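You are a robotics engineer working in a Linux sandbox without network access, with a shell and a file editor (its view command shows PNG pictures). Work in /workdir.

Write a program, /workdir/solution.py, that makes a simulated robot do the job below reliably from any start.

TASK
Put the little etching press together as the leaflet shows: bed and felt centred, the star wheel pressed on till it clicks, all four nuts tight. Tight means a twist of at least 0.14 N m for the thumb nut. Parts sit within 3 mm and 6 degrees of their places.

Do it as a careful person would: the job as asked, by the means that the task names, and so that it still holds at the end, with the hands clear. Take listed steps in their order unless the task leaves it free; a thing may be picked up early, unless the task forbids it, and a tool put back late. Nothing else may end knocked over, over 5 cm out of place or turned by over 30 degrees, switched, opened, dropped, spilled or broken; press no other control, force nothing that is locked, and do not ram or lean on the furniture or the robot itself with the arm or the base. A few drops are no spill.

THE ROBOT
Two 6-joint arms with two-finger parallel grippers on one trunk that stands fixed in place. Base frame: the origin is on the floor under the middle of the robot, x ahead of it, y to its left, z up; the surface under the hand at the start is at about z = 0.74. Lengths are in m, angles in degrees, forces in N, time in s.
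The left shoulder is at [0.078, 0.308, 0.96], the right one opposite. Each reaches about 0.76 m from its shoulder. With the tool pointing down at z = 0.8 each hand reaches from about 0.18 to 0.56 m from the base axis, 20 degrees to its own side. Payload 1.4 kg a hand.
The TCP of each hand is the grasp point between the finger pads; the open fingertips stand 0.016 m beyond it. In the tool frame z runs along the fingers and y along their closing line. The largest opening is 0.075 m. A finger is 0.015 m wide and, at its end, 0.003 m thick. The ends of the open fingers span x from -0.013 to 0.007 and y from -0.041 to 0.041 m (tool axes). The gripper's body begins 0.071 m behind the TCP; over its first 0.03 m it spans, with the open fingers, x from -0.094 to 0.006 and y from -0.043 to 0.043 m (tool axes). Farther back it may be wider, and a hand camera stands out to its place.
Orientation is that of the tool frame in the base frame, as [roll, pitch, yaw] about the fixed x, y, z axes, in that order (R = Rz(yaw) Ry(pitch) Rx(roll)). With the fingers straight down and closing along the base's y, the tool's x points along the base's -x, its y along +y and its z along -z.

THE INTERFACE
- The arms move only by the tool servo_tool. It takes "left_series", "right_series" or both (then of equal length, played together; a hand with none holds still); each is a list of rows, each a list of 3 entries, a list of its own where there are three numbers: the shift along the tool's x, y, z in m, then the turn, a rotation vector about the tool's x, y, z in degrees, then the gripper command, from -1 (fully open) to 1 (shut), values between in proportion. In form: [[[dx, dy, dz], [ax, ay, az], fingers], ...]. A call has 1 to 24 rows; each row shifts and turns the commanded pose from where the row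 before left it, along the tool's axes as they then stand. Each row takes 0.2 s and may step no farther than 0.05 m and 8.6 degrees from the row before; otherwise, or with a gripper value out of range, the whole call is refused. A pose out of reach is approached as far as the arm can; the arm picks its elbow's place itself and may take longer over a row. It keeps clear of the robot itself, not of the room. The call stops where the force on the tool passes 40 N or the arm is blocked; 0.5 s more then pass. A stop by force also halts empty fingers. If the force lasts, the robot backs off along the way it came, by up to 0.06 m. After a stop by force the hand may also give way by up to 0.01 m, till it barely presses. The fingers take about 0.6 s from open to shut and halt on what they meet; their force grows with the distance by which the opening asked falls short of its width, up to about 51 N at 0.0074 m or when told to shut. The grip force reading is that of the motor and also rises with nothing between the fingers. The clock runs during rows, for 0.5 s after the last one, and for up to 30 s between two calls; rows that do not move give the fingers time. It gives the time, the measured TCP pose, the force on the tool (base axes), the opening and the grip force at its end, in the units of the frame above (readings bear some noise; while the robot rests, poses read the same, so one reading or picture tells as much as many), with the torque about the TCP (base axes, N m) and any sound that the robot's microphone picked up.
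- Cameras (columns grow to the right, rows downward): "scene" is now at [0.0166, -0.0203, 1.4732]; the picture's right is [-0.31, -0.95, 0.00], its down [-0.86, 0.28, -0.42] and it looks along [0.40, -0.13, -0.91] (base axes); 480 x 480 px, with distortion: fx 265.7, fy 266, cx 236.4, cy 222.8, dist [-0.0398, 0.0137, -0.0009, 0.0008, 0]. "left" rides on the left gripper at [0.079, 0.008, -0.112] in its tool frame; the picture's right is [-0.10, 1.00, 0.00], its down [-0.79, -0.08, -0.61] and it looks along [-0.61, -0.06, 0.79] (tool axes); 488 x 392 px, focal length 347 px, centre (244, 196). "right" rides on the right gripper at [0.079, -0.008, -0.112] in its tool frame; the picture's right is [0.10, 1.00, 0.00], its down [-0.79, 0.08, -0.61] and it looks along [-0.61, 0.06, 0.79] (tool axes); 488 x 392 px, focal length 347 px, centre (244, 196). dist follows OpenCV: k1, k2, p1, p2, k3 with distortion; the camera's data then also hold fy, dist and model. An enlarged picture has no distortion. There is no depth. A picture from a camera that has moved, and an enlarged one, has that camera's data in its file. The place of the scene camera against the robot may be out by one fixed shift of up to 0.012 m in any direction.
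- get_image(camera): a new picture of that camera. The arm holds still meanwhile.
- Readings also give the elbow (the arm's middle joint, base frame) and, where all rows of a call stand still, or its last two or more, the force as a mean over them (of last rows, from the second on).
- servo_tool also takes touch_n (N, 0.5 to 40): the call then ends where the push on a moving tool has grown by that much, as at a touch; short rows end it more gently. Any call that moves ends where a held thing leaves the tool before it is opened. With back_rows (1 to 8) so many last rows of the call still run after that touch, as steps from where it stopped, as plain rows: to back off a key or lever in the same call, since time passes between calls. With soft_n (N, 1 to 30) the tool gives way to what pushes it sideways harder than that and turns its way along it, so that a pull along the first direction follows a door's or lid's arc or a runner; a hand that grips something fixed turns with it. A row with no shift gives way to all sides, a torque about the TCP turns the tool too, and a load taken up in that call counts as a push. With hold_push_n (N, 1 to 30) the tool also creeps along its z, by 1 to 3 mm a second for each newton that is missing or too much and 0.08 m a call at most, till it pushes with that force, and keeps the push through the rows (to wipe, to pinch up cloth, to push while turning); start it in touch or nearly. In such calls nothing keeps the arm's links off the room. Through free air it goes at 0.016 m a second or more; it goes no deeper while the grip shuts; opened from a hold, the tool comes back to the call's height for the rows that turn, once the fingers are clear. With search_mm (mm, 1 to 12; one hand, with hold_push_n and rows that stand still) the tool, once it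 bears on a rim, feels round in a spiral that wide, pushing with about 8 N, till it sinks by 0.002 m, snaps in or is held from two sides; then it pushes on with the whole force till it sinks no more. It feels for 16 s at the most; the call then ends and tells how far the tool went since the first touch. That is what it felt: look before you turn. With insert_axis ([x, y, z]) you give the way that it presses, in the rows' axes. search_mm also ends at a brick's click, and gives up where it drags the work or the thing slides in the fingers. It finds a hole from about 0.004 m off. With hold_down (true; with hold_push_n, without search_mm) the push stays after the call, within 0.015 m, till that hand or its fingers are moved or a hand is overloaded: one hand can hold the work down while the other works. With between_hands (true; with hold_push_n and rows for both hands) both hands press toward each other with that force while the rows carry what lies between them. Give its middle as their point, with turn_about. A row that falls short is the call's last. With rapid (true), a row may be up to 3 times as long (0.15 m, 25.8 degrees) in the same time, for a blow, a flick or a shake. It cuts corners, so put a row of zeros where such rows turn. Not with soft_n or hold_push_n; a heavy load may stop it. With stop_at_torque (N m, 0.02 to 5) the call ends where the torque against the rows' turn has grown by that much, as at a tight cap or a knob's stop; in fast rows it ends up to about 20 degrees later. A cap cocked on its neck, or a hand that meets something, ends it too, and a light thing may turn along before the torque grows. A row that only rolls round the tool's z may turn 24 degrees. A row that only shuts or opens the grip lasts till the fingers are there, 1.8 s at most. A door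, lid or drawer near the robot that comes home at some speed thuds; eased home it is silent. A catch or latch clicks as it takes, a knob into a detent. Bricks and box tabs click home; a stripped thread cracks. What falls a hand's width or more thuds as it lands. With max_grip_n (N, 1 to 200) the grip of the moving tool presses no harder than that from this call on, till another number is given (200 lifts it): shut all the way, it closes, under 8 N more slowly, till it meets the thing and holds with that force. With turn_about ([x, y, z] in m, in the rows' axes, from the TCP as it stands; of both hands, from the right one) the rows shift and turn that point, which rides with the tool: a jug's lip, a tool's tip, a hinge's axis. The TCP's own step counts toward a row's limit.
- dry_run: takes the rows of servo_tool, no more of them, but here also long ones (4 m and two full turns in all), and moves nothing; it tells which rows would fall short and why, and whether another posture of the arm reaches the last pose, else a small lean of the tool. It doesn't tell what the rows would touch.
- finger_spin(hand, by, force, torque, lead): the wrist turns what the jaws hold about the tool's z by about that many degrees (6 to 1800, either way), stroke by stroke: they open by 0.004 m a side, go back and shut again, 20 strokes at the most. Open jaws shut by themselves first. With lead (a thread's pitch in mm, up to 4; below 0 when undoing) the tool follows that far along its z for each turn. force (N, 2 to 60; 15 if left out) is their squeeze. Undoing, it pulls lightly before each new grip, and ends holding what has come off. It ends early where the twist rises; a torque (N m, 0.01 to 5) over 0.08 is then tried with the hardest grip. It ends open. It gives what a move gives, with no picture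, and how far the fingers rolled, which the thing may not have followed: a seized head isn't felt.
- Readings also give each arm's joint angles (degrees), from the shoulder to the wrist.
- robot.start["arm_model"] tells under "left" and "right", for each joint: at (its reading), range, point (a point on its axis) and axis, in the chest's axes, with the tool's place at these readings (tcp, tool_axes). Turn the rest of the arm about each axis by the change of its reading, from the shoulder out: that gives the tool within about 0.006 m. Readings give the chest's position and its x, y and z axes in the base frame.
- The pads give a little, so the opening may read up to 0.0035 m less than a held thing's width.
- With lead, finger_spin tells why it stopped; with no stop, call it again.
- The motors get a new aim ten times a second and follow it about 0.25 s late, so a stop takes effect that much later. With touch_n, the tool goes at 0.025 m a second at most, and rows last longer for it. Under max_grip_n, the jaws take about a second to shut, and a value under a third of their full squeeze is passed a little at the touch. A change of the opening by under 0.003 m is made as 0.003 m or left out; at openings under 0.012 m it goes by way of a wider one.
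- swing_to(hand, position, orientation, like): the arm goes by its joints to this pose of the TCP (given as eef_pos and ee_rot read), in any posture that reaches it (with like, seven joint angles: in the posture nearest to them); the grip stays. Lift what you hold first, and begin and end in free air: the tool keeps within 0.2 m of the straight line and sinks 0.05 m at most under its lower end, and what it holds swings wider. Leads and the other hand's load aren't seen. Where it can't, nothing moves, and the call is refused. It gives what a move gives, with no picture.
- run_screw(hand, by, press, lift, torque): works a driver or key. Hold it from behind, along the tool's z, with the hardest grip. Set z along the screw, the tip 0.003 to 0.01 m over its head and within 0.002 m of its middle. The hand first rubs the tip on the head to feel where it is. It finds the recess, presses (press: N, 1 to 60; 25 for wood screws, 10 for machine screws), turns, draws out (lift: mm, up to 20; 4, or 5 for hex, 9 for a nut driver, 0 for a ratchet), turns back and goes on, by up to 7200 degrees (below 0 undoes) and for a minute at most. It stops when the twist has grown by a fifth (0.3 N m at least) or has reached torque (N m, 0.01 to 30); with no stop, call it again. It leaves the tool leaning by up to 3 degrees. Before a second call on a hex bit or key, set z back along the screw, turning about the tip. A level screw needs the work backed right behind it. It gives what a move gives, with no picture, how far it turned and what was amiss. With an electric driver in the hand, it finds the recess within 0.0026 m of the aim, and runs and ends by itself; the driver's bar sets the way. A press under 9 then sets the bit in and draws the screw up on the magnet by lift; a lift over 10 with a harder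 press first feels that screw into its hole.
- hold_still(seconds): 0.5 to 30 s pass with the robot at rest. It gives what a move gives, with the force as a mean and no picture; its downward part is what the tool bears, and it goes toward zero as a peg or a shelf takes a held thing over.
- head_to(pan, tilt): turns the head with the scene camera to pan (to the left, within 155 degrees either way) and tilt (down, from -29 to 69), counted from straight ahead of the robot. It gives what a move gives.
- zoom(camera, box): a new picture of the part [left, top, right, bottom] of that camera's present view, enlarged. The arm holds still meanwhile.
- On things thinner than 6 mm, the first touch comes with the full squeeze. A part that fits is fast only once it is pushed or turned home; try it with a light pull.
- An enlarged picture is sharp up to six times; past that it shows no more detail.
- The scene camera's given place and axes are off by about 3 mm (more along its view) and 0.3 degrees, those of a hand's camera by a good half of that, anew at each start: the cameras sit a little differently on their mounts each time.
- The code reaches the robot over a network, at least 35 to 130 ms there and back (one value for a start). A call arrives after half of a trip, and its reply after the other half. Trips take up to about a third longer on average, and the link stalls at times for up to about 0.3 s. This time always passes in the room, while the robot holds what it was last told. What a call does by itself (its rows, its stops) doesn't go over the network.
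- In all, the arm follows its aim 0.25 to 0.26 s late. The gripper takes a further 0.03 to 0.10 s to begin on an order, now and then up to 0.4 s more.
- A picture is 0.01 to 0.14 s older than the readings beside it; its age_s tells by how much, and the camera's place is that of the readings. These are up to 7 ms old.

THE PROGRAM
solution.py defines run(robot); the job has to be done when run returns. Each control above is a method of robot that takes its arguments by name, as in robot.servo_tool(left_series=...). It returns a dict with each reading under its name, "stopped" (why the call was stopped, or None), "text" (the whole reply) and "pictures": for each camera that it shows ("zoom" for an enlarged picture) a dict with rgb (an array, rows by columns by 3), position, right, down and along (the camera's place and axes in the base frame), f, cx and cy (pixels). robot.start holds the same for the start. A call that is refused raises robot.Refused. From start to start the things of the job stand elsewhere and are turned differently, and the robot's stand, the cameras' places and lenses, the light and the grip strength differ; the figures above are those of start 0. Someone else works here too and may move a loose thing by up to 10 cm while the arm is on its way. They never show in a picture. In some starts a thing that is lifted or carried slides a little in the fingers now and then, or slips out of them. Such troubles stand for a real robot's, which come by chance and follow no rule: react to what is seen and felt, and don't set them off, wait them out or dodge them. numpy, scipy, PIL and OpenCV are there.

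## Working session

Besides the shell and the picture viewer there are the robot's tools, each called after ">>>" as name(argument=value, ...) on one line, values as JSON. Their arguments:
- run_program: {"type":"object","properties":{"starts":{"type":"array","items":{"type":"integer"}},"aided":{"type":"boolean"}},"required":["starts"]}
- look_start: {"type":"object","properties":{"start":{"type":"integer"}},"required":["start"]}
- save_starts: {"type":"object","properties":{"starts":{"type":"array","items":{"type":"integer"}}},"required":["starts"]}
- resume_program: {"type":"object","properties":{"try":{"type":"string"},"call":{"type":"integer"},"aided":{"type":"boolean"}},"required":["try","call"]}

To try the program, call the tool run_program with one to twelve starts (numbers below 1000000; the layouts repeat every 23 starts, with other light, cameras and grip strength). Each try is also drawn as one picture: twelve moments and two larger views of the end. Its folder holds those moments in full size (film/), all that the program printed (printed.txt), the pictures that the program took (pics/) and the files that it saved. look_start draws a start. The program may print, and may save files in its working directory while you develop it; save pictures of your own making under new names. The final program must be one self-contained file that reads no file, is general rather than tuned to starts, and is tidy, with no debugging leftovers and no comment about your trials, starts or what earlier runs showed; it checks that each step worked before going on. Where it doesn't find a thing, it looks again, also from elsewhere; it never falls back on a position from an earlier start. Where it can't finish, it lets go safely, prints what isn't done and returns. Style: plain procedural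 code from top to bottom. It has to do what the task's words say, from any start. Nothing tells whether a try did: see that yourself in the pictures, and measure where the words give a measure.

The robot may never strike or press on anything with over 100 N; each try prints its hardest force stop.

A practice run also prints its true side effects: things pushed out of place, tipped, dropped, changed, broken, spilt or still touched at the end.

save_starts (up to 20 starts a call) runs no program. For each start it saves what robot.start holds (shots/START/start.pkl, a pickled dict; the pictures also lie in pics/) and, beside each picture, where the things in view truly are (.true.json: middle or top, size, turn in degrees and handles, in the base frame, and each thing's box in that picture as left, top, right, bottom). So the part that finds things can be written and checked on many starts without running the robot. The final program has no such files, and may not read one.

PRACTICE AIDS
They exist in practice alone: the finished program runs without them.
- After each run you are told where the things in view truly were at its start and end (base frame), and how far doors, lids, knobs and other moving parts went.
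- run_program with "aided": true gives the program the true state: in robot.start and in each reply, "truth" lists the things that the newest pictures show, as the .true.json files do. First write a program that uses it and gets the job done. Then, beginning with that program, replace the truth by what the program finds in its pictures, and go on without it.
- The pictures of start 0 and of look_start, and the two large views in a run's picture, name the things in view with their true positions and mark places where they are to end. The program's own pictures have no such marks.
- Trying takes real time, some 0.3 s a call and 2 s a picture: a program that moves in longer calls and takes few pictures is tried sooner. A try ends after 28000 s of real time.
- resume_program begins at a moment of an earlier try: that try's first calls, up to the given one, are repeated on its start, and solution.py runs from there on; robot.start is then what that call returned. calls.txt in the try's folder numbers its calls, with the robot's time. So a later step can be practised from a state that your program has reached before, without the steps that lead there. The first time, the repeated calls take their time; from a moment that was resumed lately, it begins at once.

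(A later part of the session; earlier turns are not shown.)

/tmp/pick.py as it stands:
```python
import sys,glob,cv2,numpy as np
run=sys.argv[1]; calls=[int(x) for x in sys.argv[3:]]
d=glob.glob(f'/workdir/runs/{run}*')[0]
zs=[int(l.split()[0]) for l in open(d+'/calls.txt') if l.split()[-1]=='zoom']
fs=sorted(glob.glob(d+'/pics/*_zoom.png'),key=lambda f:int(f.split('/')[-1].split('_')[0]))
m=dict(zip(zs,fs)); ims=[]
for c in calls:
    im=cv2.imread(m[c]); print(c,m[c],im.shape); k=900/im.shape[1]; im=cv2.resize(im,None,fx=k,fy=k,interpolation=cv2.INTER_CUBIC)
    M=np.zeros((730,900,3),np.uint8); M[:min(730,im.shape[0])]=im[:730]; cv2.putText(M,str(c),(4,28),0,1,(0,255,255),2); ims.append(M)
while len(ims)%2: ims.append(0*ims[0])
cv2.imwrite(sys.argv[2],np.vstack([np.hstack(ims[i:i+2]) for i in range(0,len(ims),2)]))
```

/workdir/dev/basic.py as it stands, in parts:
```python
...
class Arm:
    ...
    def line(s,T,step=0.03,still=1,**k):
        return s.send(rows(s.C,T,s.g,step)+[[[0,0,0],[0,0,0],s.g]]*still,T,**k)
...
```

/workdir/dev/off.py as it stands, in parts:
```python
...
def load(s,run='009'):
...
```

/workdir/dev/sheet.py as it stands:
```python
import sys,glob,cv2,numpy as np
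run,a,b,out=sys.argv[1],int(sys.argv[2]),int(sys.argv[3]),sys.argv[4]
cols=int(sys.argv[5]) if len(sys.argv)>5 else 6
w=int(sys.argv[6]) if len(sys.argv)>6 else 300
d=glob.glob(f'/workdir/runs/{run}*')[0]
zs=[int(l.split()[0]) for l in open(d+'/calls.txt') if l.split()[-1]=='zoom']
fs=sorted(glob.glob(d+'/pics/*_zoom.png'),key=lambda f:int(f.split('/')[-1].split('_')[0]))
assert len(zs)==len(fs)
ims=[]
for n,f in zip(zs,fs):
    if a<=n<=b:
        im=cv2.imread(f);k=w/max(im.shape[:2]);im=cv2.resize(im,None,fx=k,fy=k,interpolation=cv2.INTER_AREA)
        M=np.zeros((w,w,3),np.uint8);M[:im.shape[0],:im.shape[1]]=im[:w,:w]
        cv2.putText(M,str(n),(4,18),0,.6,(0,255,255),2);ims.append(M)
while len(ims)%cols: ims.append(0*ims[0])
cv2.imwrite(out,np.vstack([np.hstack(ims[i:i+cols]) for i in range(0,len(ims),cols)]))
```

View /tmp/p.png

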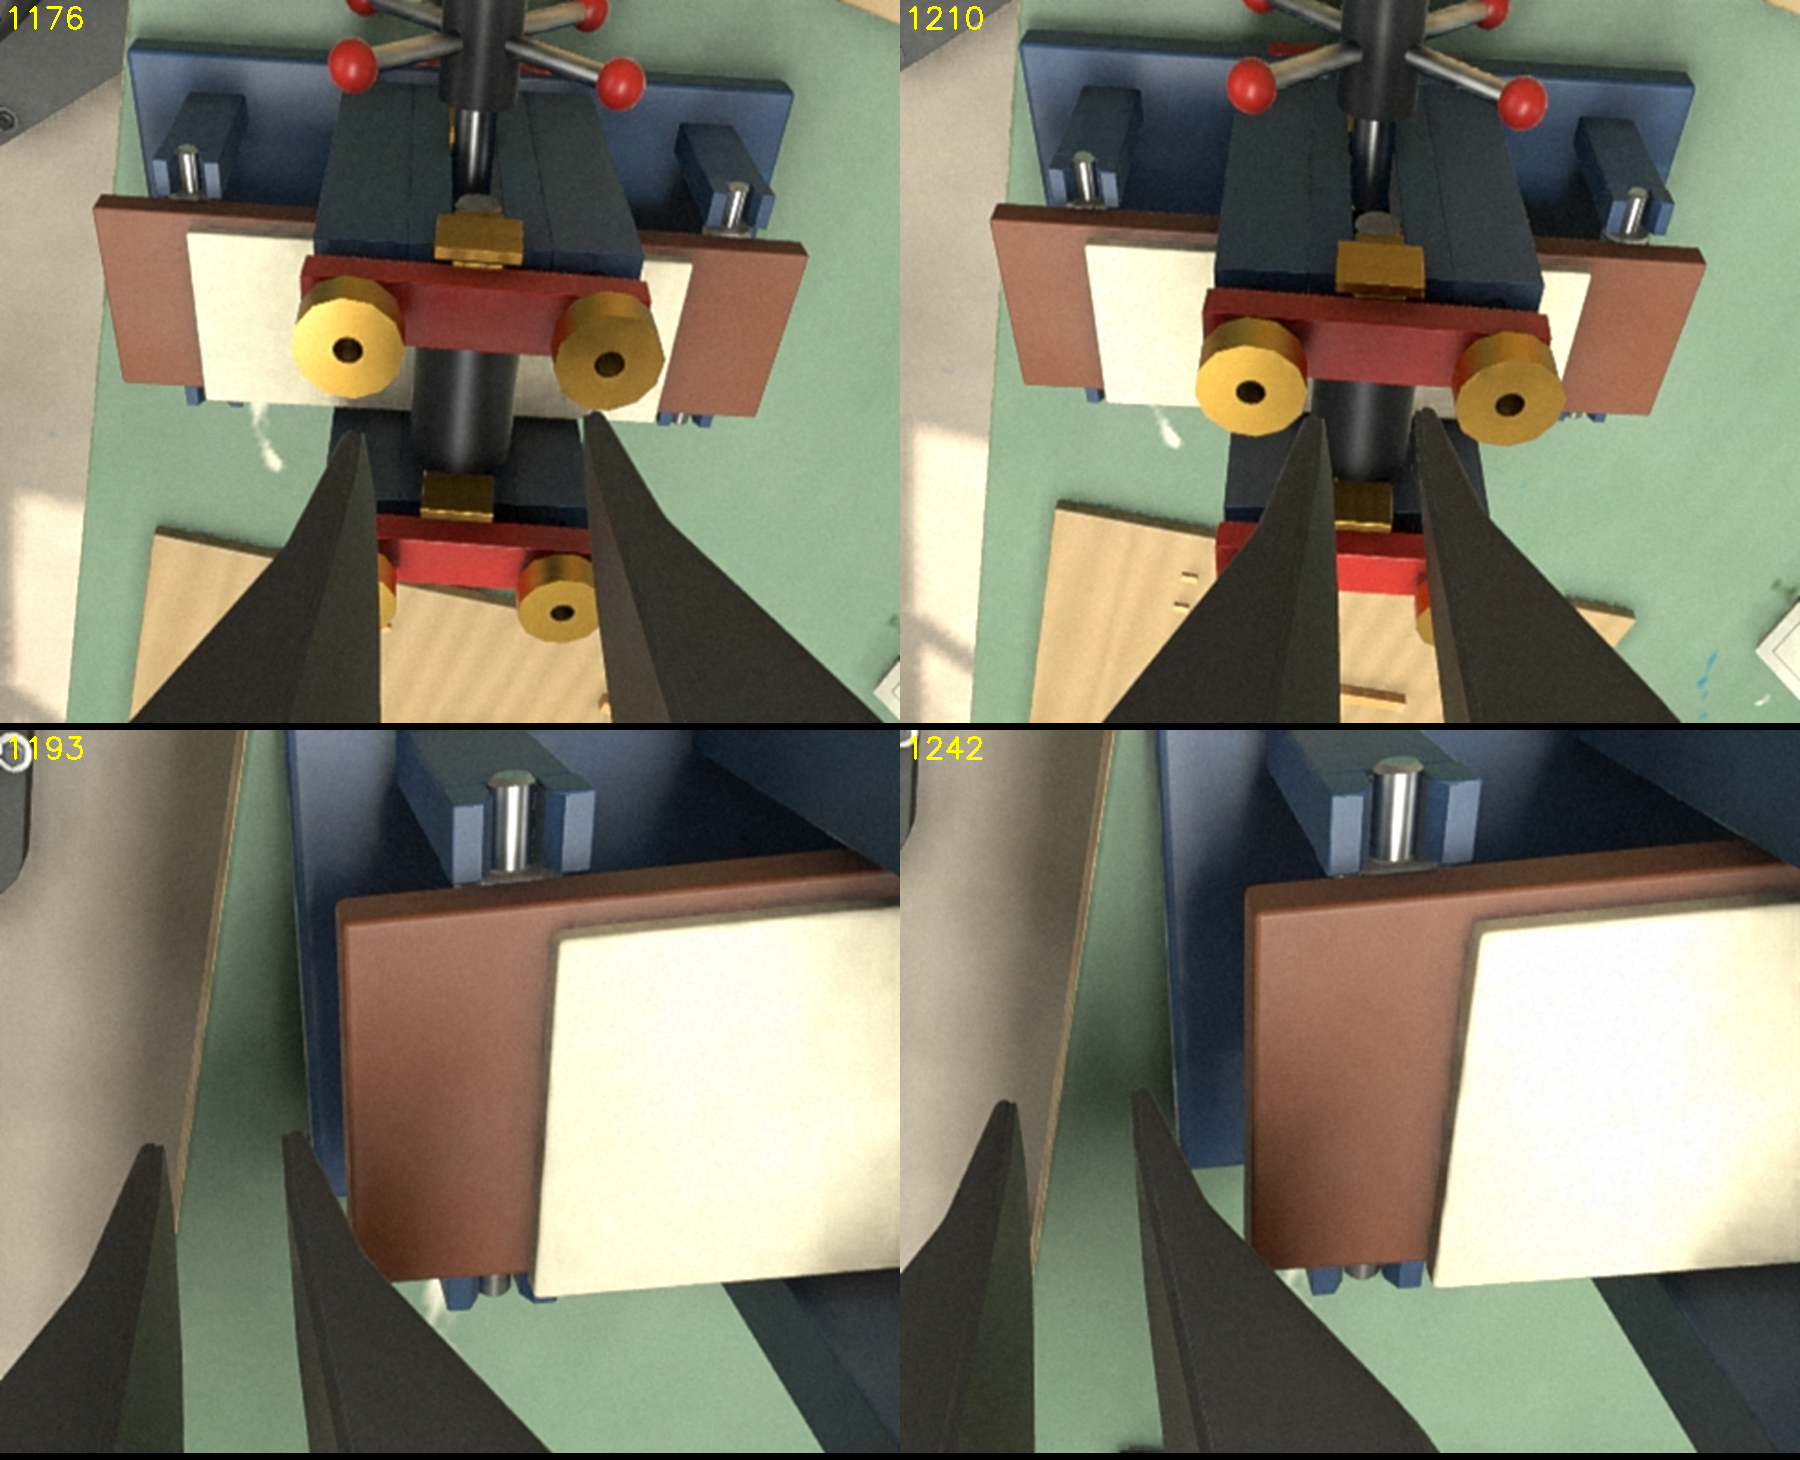

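```bash
cd /workdir; for r in runs/051_*; do echo $r $(stat -c %y $r/solution.py | cut -c12-19) $(stat -c %y $(ls -tr $r/pics/* | head -1) | cut -c12-19) $(stat -c %y $r/film.png | cut -c12-19) $(tail -1 $r/calls.txt); done; nproc; python3 dev/sheet.py 051_start111 620 900 /tmp/s.png 12 160; python3 /tmp/pick.py 051_start111 /tmp/p.png 507 555 575 606
```

```text
runs/051_start108 20:20:56 00:00:00 00:00:00 1849 3455.5 s servo_tool
runs/051_start111 20:20:38 00:00:00 00:00:00 1496 2797.4 s servo_tool
runs/051_start84 20:20:40 00:00:00 00:00:00 1662 2916.8 s servo_tool
runs/051_start89 20:20:39 00:00:00 00:00:00 1818 3397.7 s servo_tool
runs/051_start90 20:20:40 00:00:00 00:00:00 1506 2906.3 s servo_tool
runs/051_start95 20:20:56 00:00:00 00:00:00 1573 2981.2 s servo_tool
2
507 /workdir/runs/051_start111/pics/555_zoom.png (480, 480, 3)
555 /workdir/runs/051_start111/pics/604_zoom.png (480, 480, 3)
575 /workdir/runs/051_start111/pics/625_zoom.png (480, 480, 3)
606 /workdir/runs/051_start111/pics/657_zoom.png (480, 480, 3)
```

View /tmp/p.png

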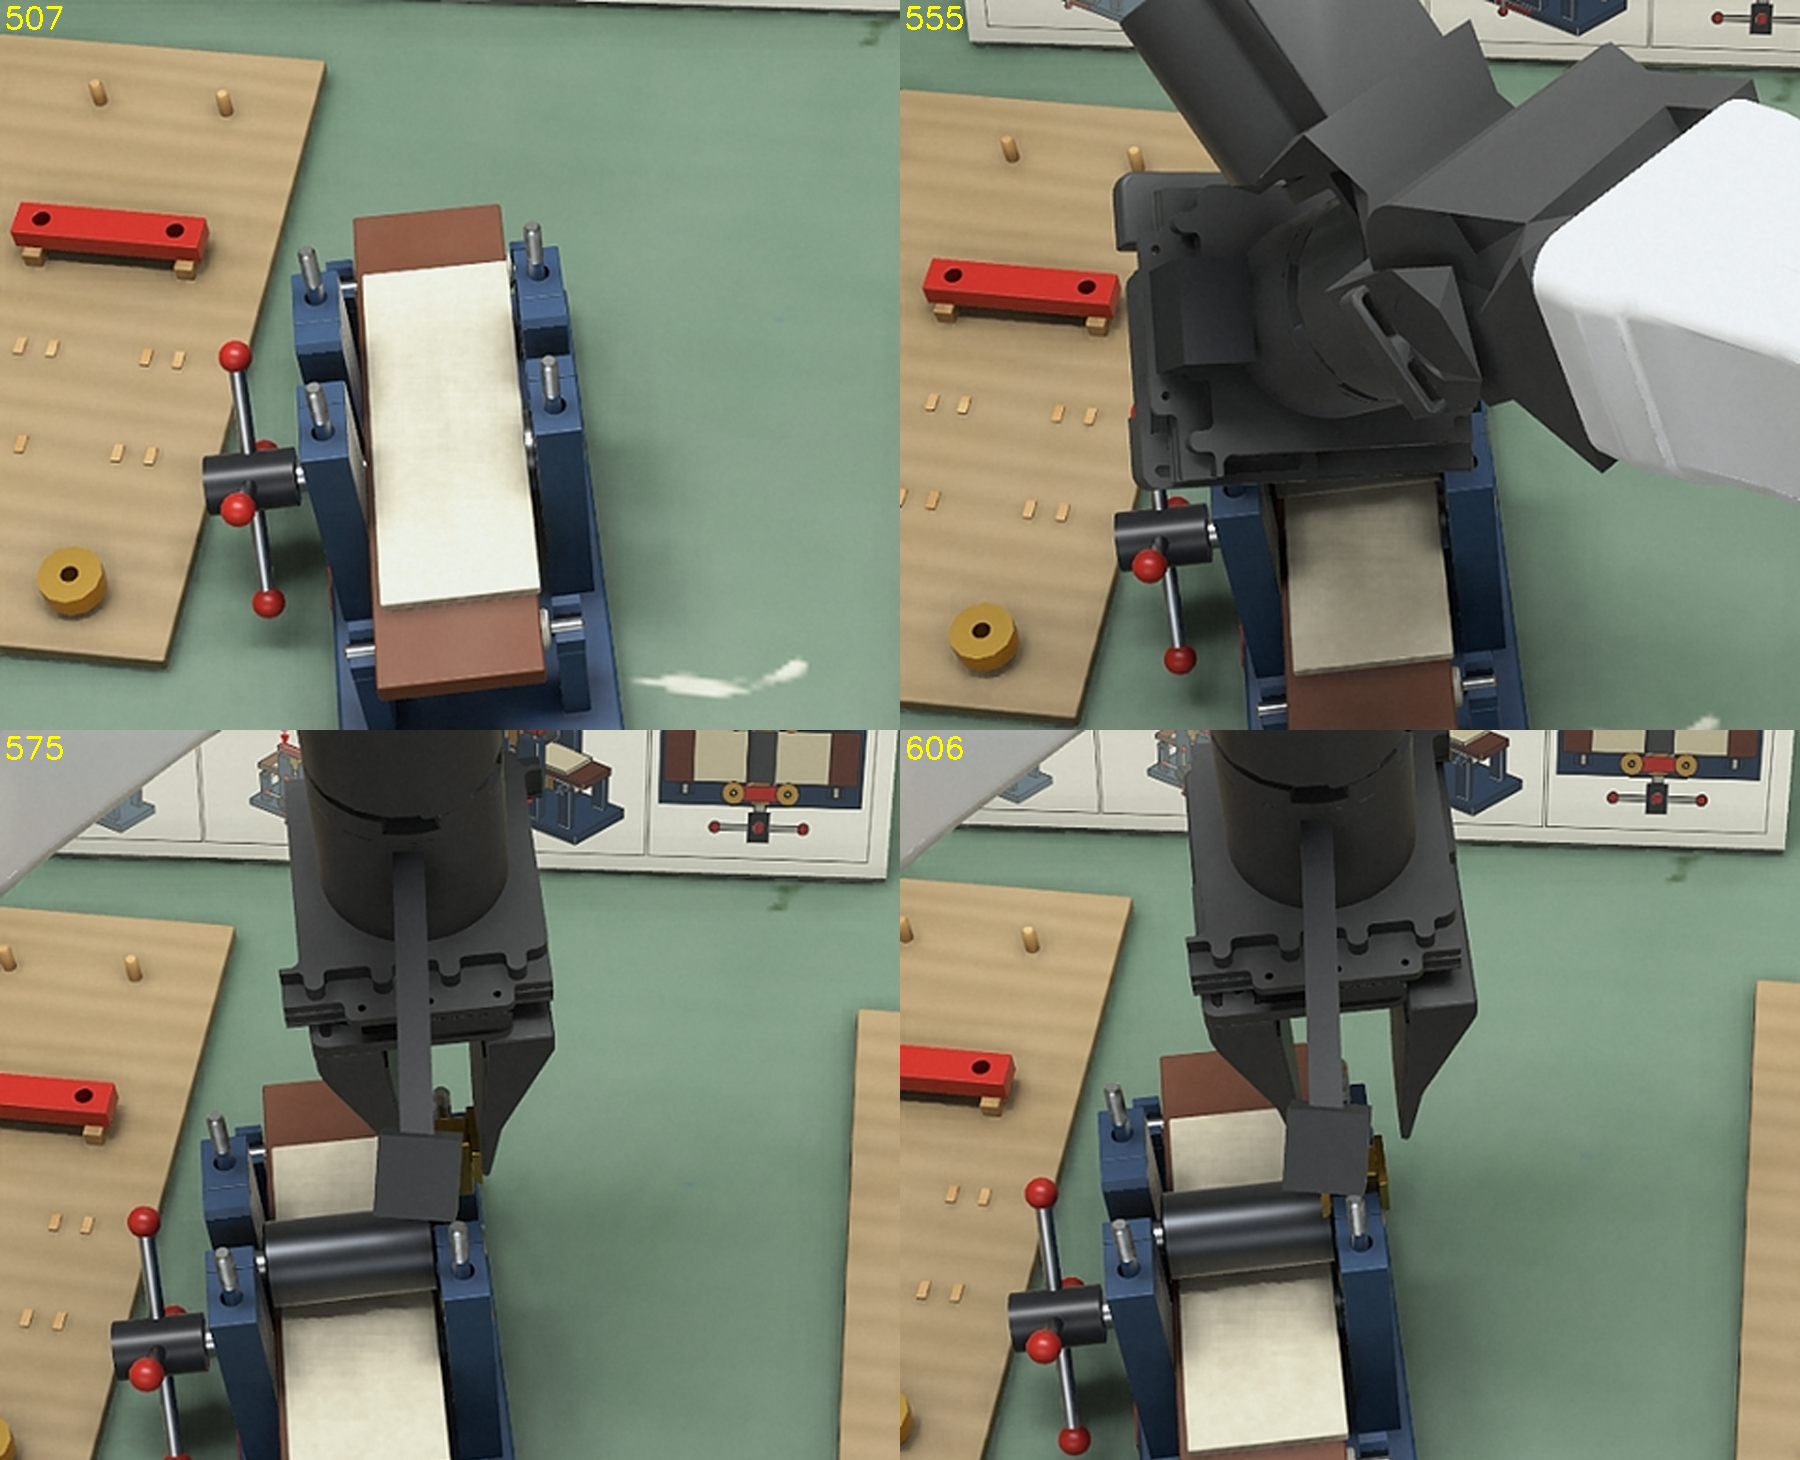

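View /tmp/s.png

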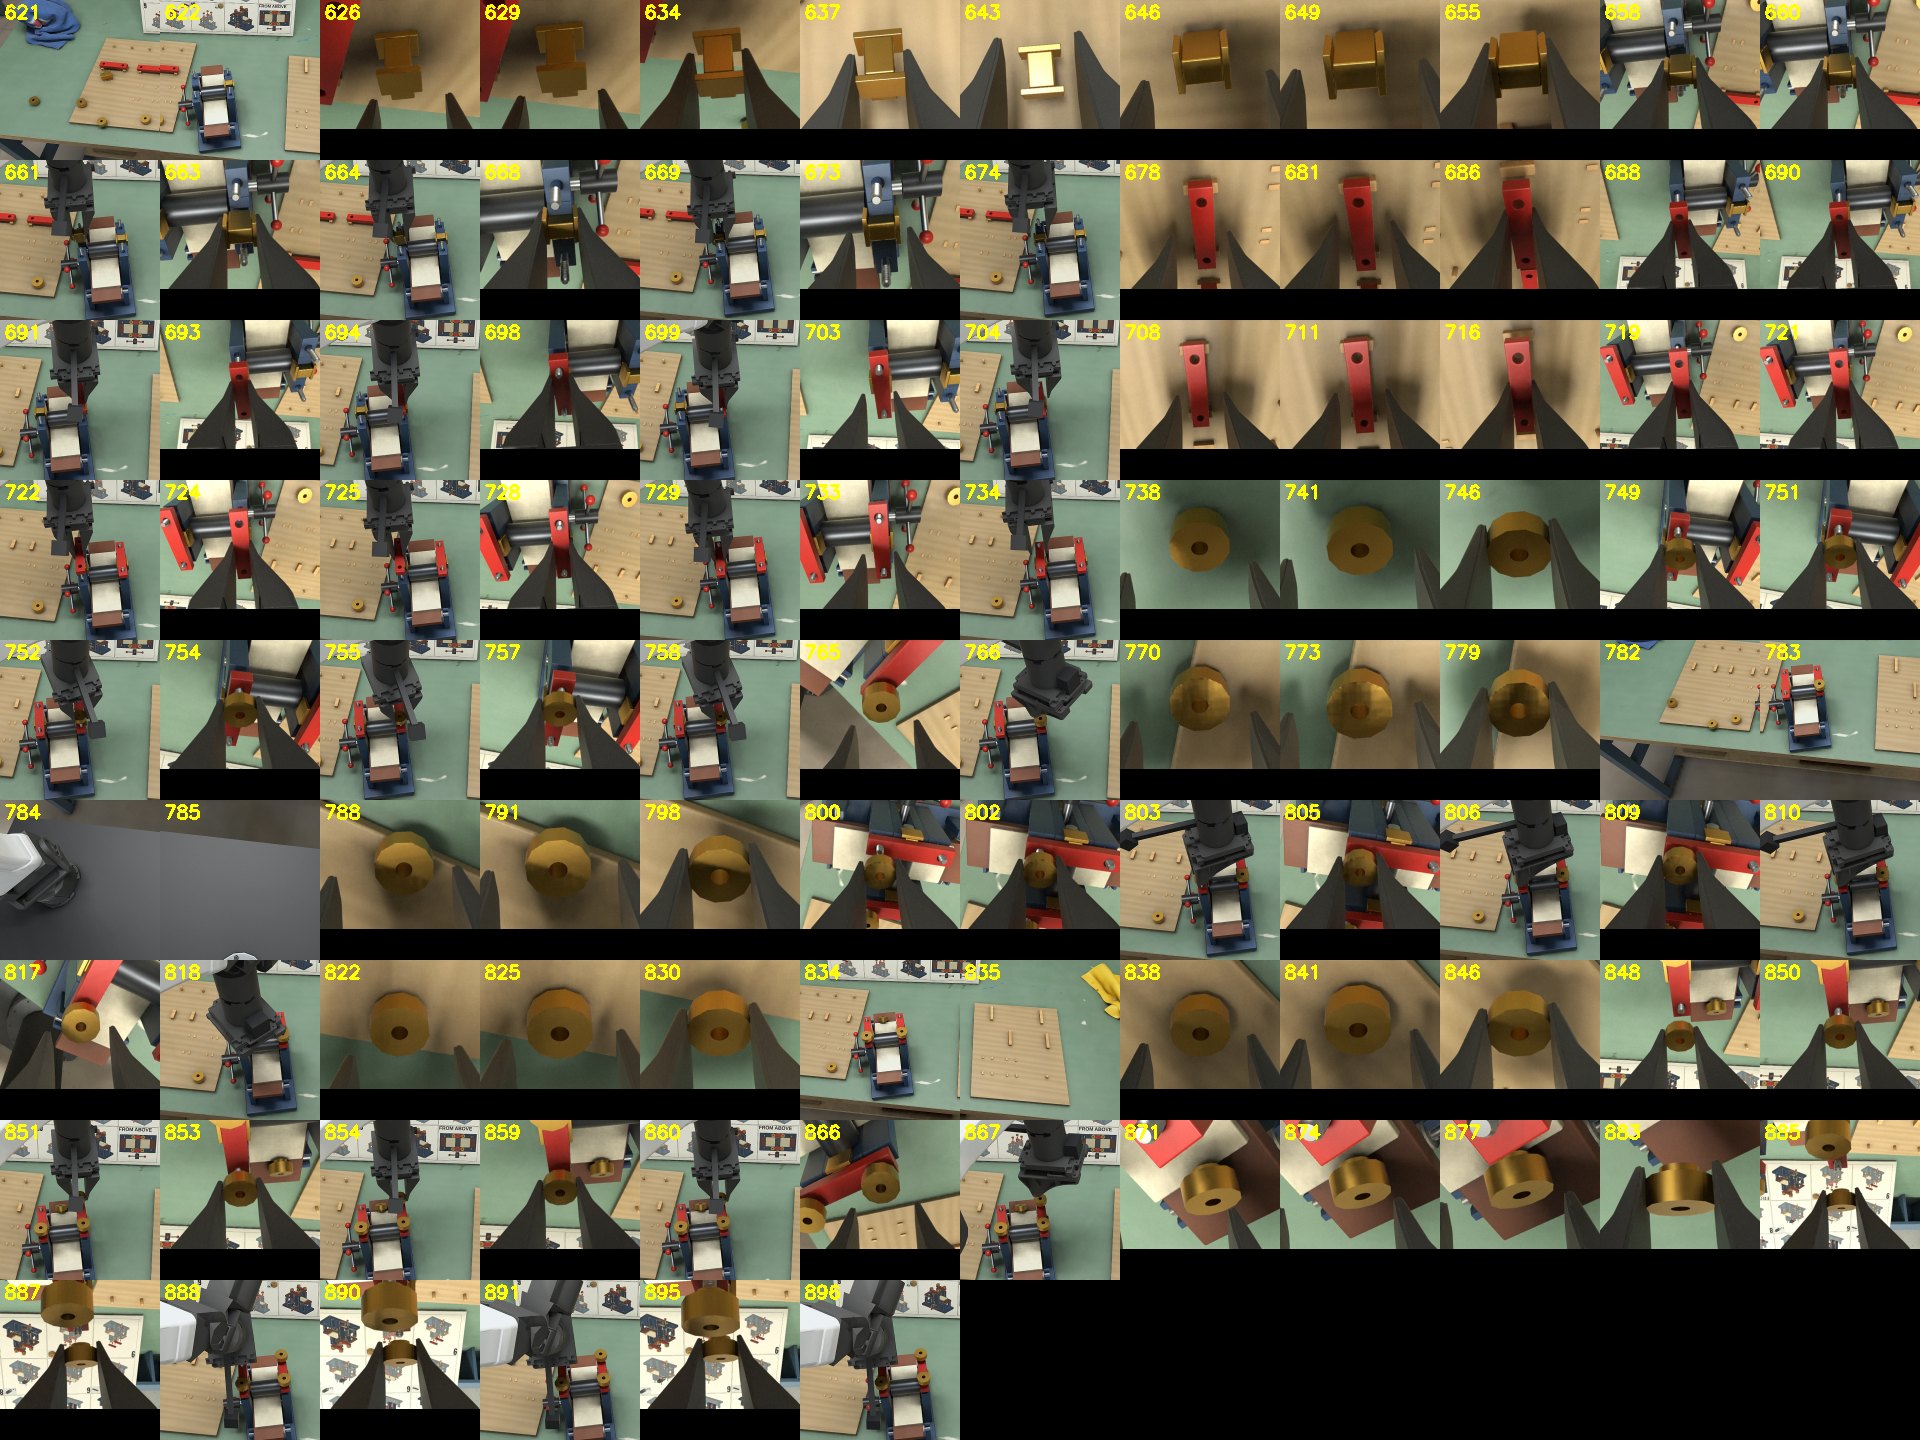

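```bash
cd /workdir; cat > /tmp/crop.py <<'E'
import sys,glob,cv2,json,numpy as np
run=sys.argv[1]; calls=[int(x) for x in sys.argv[3:]]
d=glob.glob(f'/workdir/runs/{run}*')[0]
zs=[int(l.split()[0]) for l in open(d+'/calls.txt') if l.split()[-1]=='zoom']
fs=sorted(glob.glob(d+'/pics/*_zoom.png'),key=lambda f:int(f.split('/')[-1].split('_')[0]))
m=dict(zip(zs,fs)); ims=[]
c0=np.array([.4582,.1442,.8275]); ex=np.array([.969,.245,0]); ey=np.array([-.245,.969,0])
for c in calls:
    im=cv2.imread(m[c]); j=json.load(open(m[c][:-4]+'.json'))
    if c==calls[0]: print(j)
    u,v=np.meshgrid(np.arange(-50,50,.25),np.arange(-130,130,.25))
    P=c0+(-v[...,None]*ex-u[...,None]*ey)/1000-np.array(j['position'])
    z=P@np.array(j['along']); f=j['f']
    x=(P@np.array(j['right']))/z*f+j['cx']; y=(P@np.array(j['down']))/z*f+j['cy']
    M=cv2.remap(im,x.astype('f4'),y.astype('f4'),cv2.INTER_CUBIC)
    for k in range(0,1040,40): cv2.line(M,(190,k),(210,k),(255,0,255),1)
    cv2.putText(M,str(c),(4,28),0,1,(0,255,255),2); ims.append(M)
cv2.imwrite(sys.argv[2],np.hstack(ims))
E
python3 /tmp/crop.py 051_start111 /tmp/p.png 507 818 867 896 1174
```

```text
{'position': [0.0314, 0.008, 1.4845], 'right': [0.1035, -0.9946, 0.0], 'down': [-0.8244, -0.0858, -0.5594], 'along': [0.5564, 0.0579, -0.8289], 'f': 1187.0, 'cx': 379.0, 'cy': 213.7, 'age_s': 0.102}
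```

View /tmp/p.png

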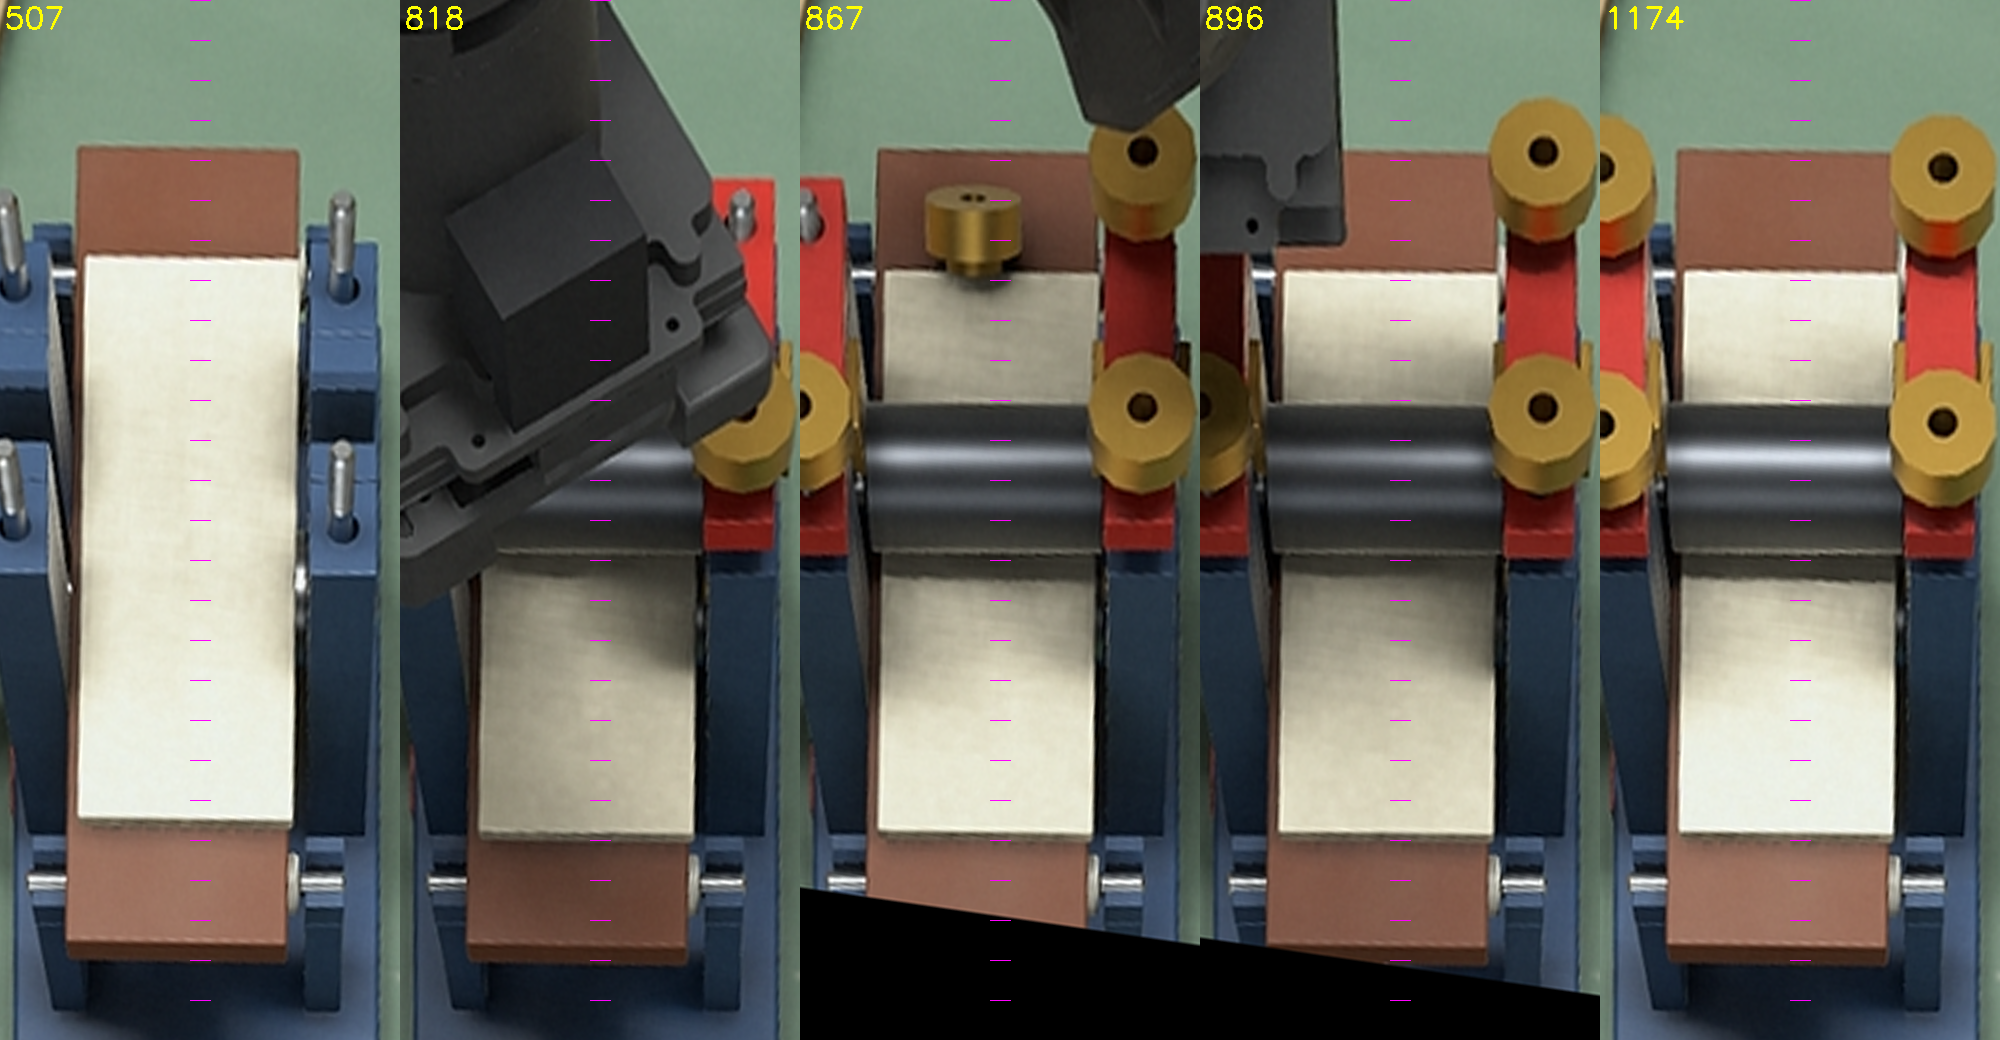

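```bash
cd /workdir; python3 /tmp/crop.py 051_start111 /tmp/p.png 535 542 546 549 555 ; python3 /tmp/crop.py 051_start111 /tmp/p2.png 555 575 606 674 734;  sed -n '526,556p' runs/051_start111/calls.txt | tr '\n' ';'; grep -n "drop" src/*.py | head -30
```

```text
{'position': [0.0314, 0.008, 1.4845], 'right': [0.1035, -0.9946, 0.0], 'down': [-0.8244, -0.0858, -0.5594], 'along': [0.5564, 0.0579, -0.8289], 'f': 1188.3, 'cx': 383.7, 'cy': 264.8, 'age_s': 0.09}
{'position': [0.0314, 0.008, 1.4845], 'right': [0.1035, -0.9946, 0.0], 'down': [-0.8244, -0.0858, -0.5594], 'along': [0.5564, 0.0579, -0.8289], 'f': 1187.0, 'cx': 385.3, 'cy': 243.9, 'age_s': 0.082}
526 959.7 s servo_tool;527 961.5 s servo_tool;528 961.6 s zoom;529 965.3 s servo_tool;530 965.4 s zoom;531 966.8 s zoom;532 968.0 s zoom;533 971.0 s servo_tool;534 971.2 s zoom;535 972.1 s zoom;536 973.3 s zoom;537 976.4 s servo_tool;538 978.6 s servo_tool;539 980.8 s servo_tool;540 985.7 s servo_tool;541 985.8 s zoom;542 986.2 s zoom;543 987.4 s zoom;544 989.9 s servo_tool;545 990.0 s zoom;546 990.4 s zoom;547 992.8 s servo_tool;548 992.9 s zoom;549 993.9 s zoom;550 995.9 s servo_tool;551 996.9 s servo_tool;552 998.5 s servo_tool;553 1000.2 s servo_tool;554 1000.3 s zoom;555 1000.7 s zoom;556 1006.6 s servo_tool;src/70_grasp.py:163:    costs, drops = np.full(len(tools), np.inf), np.zeros(len(tools))
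src/70_grasp.py:165:    for drop in DROPS.get(kind, [0]):
src/70_grasp.py:166:        moves = [(ENTRY[kind] + 15 - drop) * share * out for share in (0.3, 0.65, 1)]
src/70_grasp.py:167:        cost = room_cost(shift(drop * out) @ tools[todo], widths[todo], things, moves, least) + drop / 3
src/70_grasp.py:169:        costs[todo[better]], drops[todo[better]] = cost[better], drop
src/70_grasp.py:170:        todo = todo[costs[todo] > drop / 3 + 2]
src/70_grasp.py:171:    return costs, drops
src/70_grasp.py:233:    room, drops = entry_cost(part.kind, B @ seats[near] @ hold, np.full(len(near), width), obstacles(arm, [part]),
src/70_grasp.py:236:        return Record(number=number, seat=seats[near[i]], drop=drops[i], cost=costs[near[i]] + room[i])
src/85_seat.py:111:    return [over_seat(arm, aside @ slanted(plan.seat, side, over, share) @ plan.seat, max(entry + height, plan.drop))
src/85_seat.py:130:        return not feel_toward(arm, over_seat(arm, aside @ plan.seat, max(entry - 13, plan.drop or -2.5)), 1.6)
src/85_seat.py:133:    return after_contact(arm, plan.seat) < max(entry - 9, plan.drop + 1.5) and abs(seat_miss(part, plan.seat)[3]) < 4.5
src/85_seat.py:138:    kind, end = arm.load.kind, plan.drop or -2.5
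src/85_seat.py:145:    while (height := after_contact(arm, plan.seat)) > plan.drop + (2 if stuck else 2.5 if kind == 'block' else 3.5):
src/85_seat.py:166:        creep(arm, [lifted(arm.tool, 7), over_seat(arm, seat, plan.drop + 9), over_seat(arm, seat, plan.drop or -0.5)])
```

View /tmp/p.png

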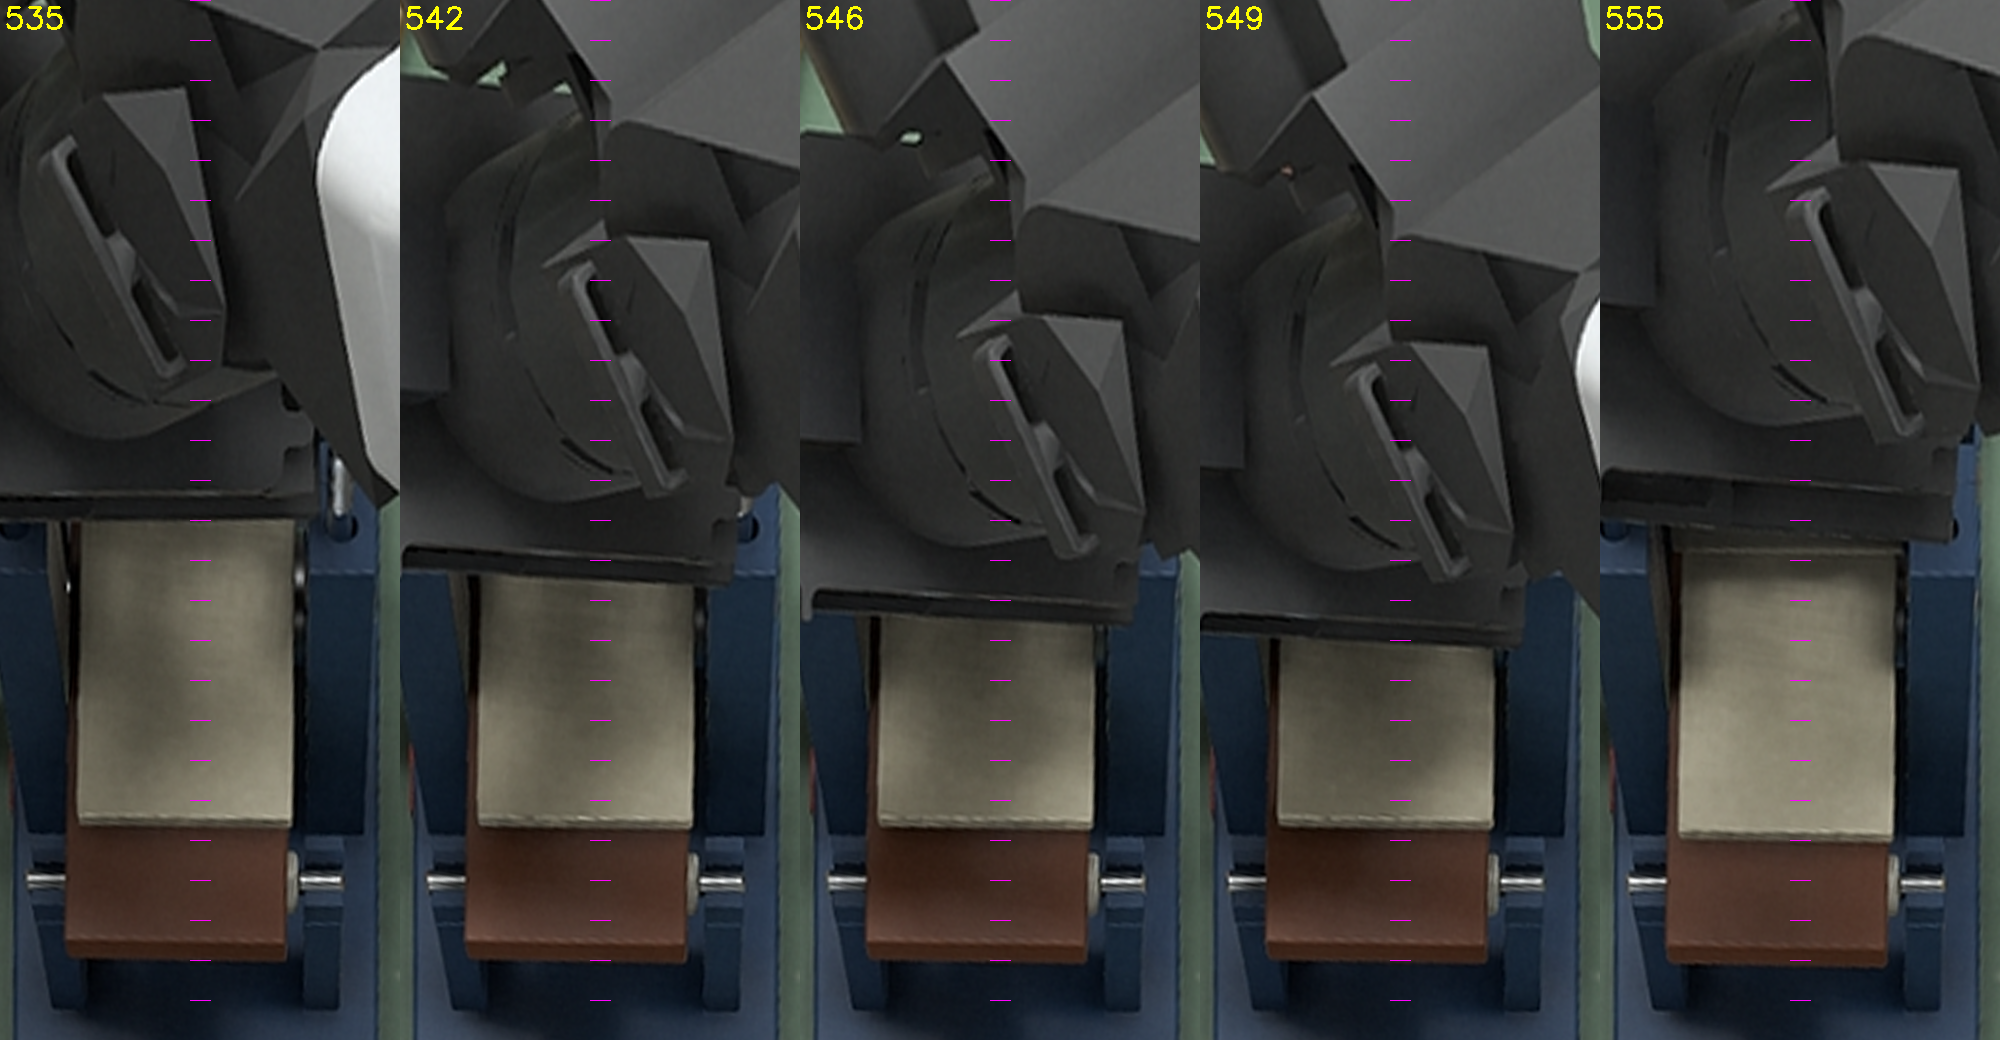

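```bash
cd /workdir; sed -n 40,110p src/20_parts.py; python3 /tmp/crop.py 051_start111 /tmp/p.png 1493 >/dev/null; python3 - <<'E'
import cv2,numpy as np
im=cv2.imread('/tmp/p.png'); cv2.imwrite('/tmp/p3.png',np.hstack([cv2.resize(im[100:520],None,fx=2.4,fy=2.4,interpolation=cv2.INTER_CUBIC),cv2.resize(im[600:1020],None,fx=2.4,fy=2.4,interpolation=cv2.INTER_CUBIC)]))
E
grep -n "def let_go" -A22 src/75*; grep -n "def withdraw" -A28 src/*.py
```

```text
def wheel_pieces():
    """Origin at the mouth of the hub's hole."""
    pieces = [rod([0, 0, 0], [0, 0, 32], 11)]
    for d in (X, Y, -X, -Y):
        pieces += [rod(10.7 * d + 16 * Z, 41 * d + 16 * Z, 3), ball(46 * d + 16 * Z, 6)]
    return pieces


def block_pieces():
    return [box(-6, 6, -8, 8, -14, 14), box(-10, 10, 8.7, 11.5, -4, 14), box(-10, 10, -11.5, -8.7, -4, 14)]


def bridge_pieces():
    return [box(-39, 39, -8, 8, -5, 5)] + [ring([x, 0, z], Z, 3.4) for x in (28, -28) for z in (5, -5)]


def nut_pieces():
    """A twelve-sided head over a round collar."""
    corners = [(12 * np.cos(a), 12 * np.sin(a)) for a in np.arange(12) * 30 * RAD]
    head = prism(corners, -3, 7)
    head.update(lines=head['lines'][:24], rods=[(-3 * Z, 7 * Z, 11.85)])
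    return [head, rod(-7 * Z, -3 * Z, 7), ring([0, 0, 7], Z, 3.1), ring([0, 0, -7], Z, 3.1)]


SHAPES = dict(
    base=make_shape(base_pieces(), 2),
    cheek=make_shape(cheek_pieces(), 1.5),
    guide=make_shape(roller_pieces((-29, 29, 7), (-41, -29, 3), (29, 41, 3))),
    drive=make_shape(roller_pieces((-29, 29, 15), (-58, -29, 6), (29, 47, 6), (-70, -58, 4))),
    wheel=make_shape(wheel_pieces()),
    bed=make_shape([box(-100, 100, -28, 28, -5, 5)], 1.5),
    felt=make_shape([box(-70, 70, -27, 27, -2.5, 2.5)], 1.5),
    top=make_shape(roller_pieces((-29, 29, 15), (-47, -29, 6), (29, 47, 6))),
    block=make_shape(block_pieces(), 0.7),
    bridge=make_shape(bridge_pieces()),
    nut=make_shape(nut_pieces(), 0.7))

SWEPT_WHEEL = make_shape([rod([0, 0, 0], [0, 0, 32], 11), rod([0, 0, 10], [0, 0, 22], 53)], 20)
PLATE = [box(-105, 105, -52, 52, -3, 70), box(-42, 42, -52, 52, 0, 156)]
FOOTPRINTS = [make_shape(PLATE, 50),
              make_shape(PLATE + [box(-22, 22, -82, -52, 1, 105), box(-53, 53, -90, -52, 12, 95)], 50)]

# The places of the parts in the frame of the base.
SEATS = dict(
    cheek=[shift([0, y, 12]) for y in (38, -38)],
    guide=[shift([x, 0, 62]) for x in (78, -78)],
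    drive=[shift([0, 0, 54])],
    wheel=[shift([0, -57, 54]) @ turn(X, 90)],
    bed=[shift([0, 0, 74])],
    felt=[shift([0, 0, 81.5])],
    top=[shift([0, 0, 99])],
    block=[shift([0, y, 119]) for y in (38, -38)],
    bridge=[shift([0, y, 138]) for y in (38, -38)],
    nut=[shift([x, y, 150]) for x, y in RODS])

# Height of a finger along the tool's z, its extent in x there and its thickness.
FINGER = [(16, -5, 7, 3), (6, -14, 7.4, 5.5), (-12, -27, 8, 10.5), (-30, -42, 9, 17), (-44, -60, 9.5, 22),
          (-55, -94, 10, 30), (-68, -94, 10, 30)]
# The corners of the gripper that come nearest to the ground as it leans.
BULGES = [(-94, 48, -55), (19, 50, -68), (107, 26, -115)]
WIDEST = 75.0
PINCH = np.array([-2, 0, 8.])


@functools.cache
def gripper_shape(opening, with_camera=True):
    """The gripper in the tool's frame, for an opening in whole mm."""
    pieces = [box(-94, 19, -50, 50, -88, -68), box(-88, -68, -15, 15, -109, -88),
              rod([-44, 0, -88], [-44, 0, -200], 31)]
    if with_camera:
128:def let_go(arm, onto, spare=8):
129-    """Open the fingers a little; the part stays on the base or (None) in the room."""
130-    relax(arm)
131-    part, arm.load = arm.load, None
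132-    attach(part, onto)
133-    loosen(part, six(1.5, 2))
134-    set_fingers(arm, min(arm.width + spare, WIDEST))
135-
136-
137-def withdraw(arm):
138-    """Take a hand up until it is well clear; empty fingers first go back along themselves where that is freer."""
139-    steps = np.arange(3, 31, 3)[:, None]
140-    up, back = (room_along(arm, solve(arm, shift(steps * way) @ arm.tool), 3, False).min()
141-                for way in (Z, -arm.tool[:3, 2]))
142-    if back > up + 1 and not arm.load:
143-        slide(arm, arm.tool @ shift(-25 * Z), 8)
144-    slide(arm, hover_above(arm, arm.tool, arm.opening, 30), 6 if arm.load else 8)
145-
146-
147-def take(part, pick):
148-    """Grip a part, lift it and see how it sits in the fingers; False if that did not work."""
149-    if not grip(part, pick):
150-        return False
src/75_skills.py:137:def withdraw(arm):
src/75_skills.py-138-    """Take a hand up until it is well clear; empty fingers first go back along themselves where that is freer."""
src/75_skills.py-139-    steps = np.arange(3, 31, 3)[:, None]
src/75_skills.py-140-    up, back = (room_along(arm, solve(arm, shift(steps * way) @ arm.tool), 3, False).min()
src/75_skills.py-141-                for way in (Z, -arm.tool[:3, 2]))
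src/75_skills.py-142-    if back > up + 1 and not arm.load:
src/75_skills.py-143-        slide(arm, arm.tool @ shift(-25 * Z), 8)
src/75_skills.py-144-    slide(arm, hover_above(arm, arm.tool, arm.opening, 30), 6 if arm.load else 8)
src/75_skills.py-145-
src/75_skills.py-146-
src/75_skills.py-147-def take(part, pick):
src/75_skills.py-148-    """Grip a part, lift it and see how it sits in the fingers; False if that did not work."""
src/75_skills.py-149-    if not grip(part, pick):
src/75_skills.py-150-        return False
src/75_skills.py-151-    part.source = where(part)
src/75_skills.py-152-    withdraw(pick.arm)
src/75_skills.py-153-    unsettle(pick.arm)
src/75_skills.py-154-    look(pick.arm.camera, [part])
src/75_skills.py-155-    return True
src/75_skills.py-156-
src/75_skills.py-157-
src/75_skills.py-158-def put_down(arm, T):
src/75_skills.py-159-    """Set the load down on the table or a board, at about the pose T."""
src/75_skills.py-160-    part = arm.load
src/75_skills.py-161-    travel(arm, lifted(T, 25) @ inverse(part.T))
src/75_skills.py-162-    look(arm.camera, [part])
src/75_skills.py-163-    T = nearest_twin(part.kind, T, where(part))
src/75_skills.py-164-    slide(arm, lifted(T, 8) @ inverse(part.T))
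src/75_skills.py-165-    feel_toward(arm, lifted(T, -4) @ inverse(part.T), 2)
```

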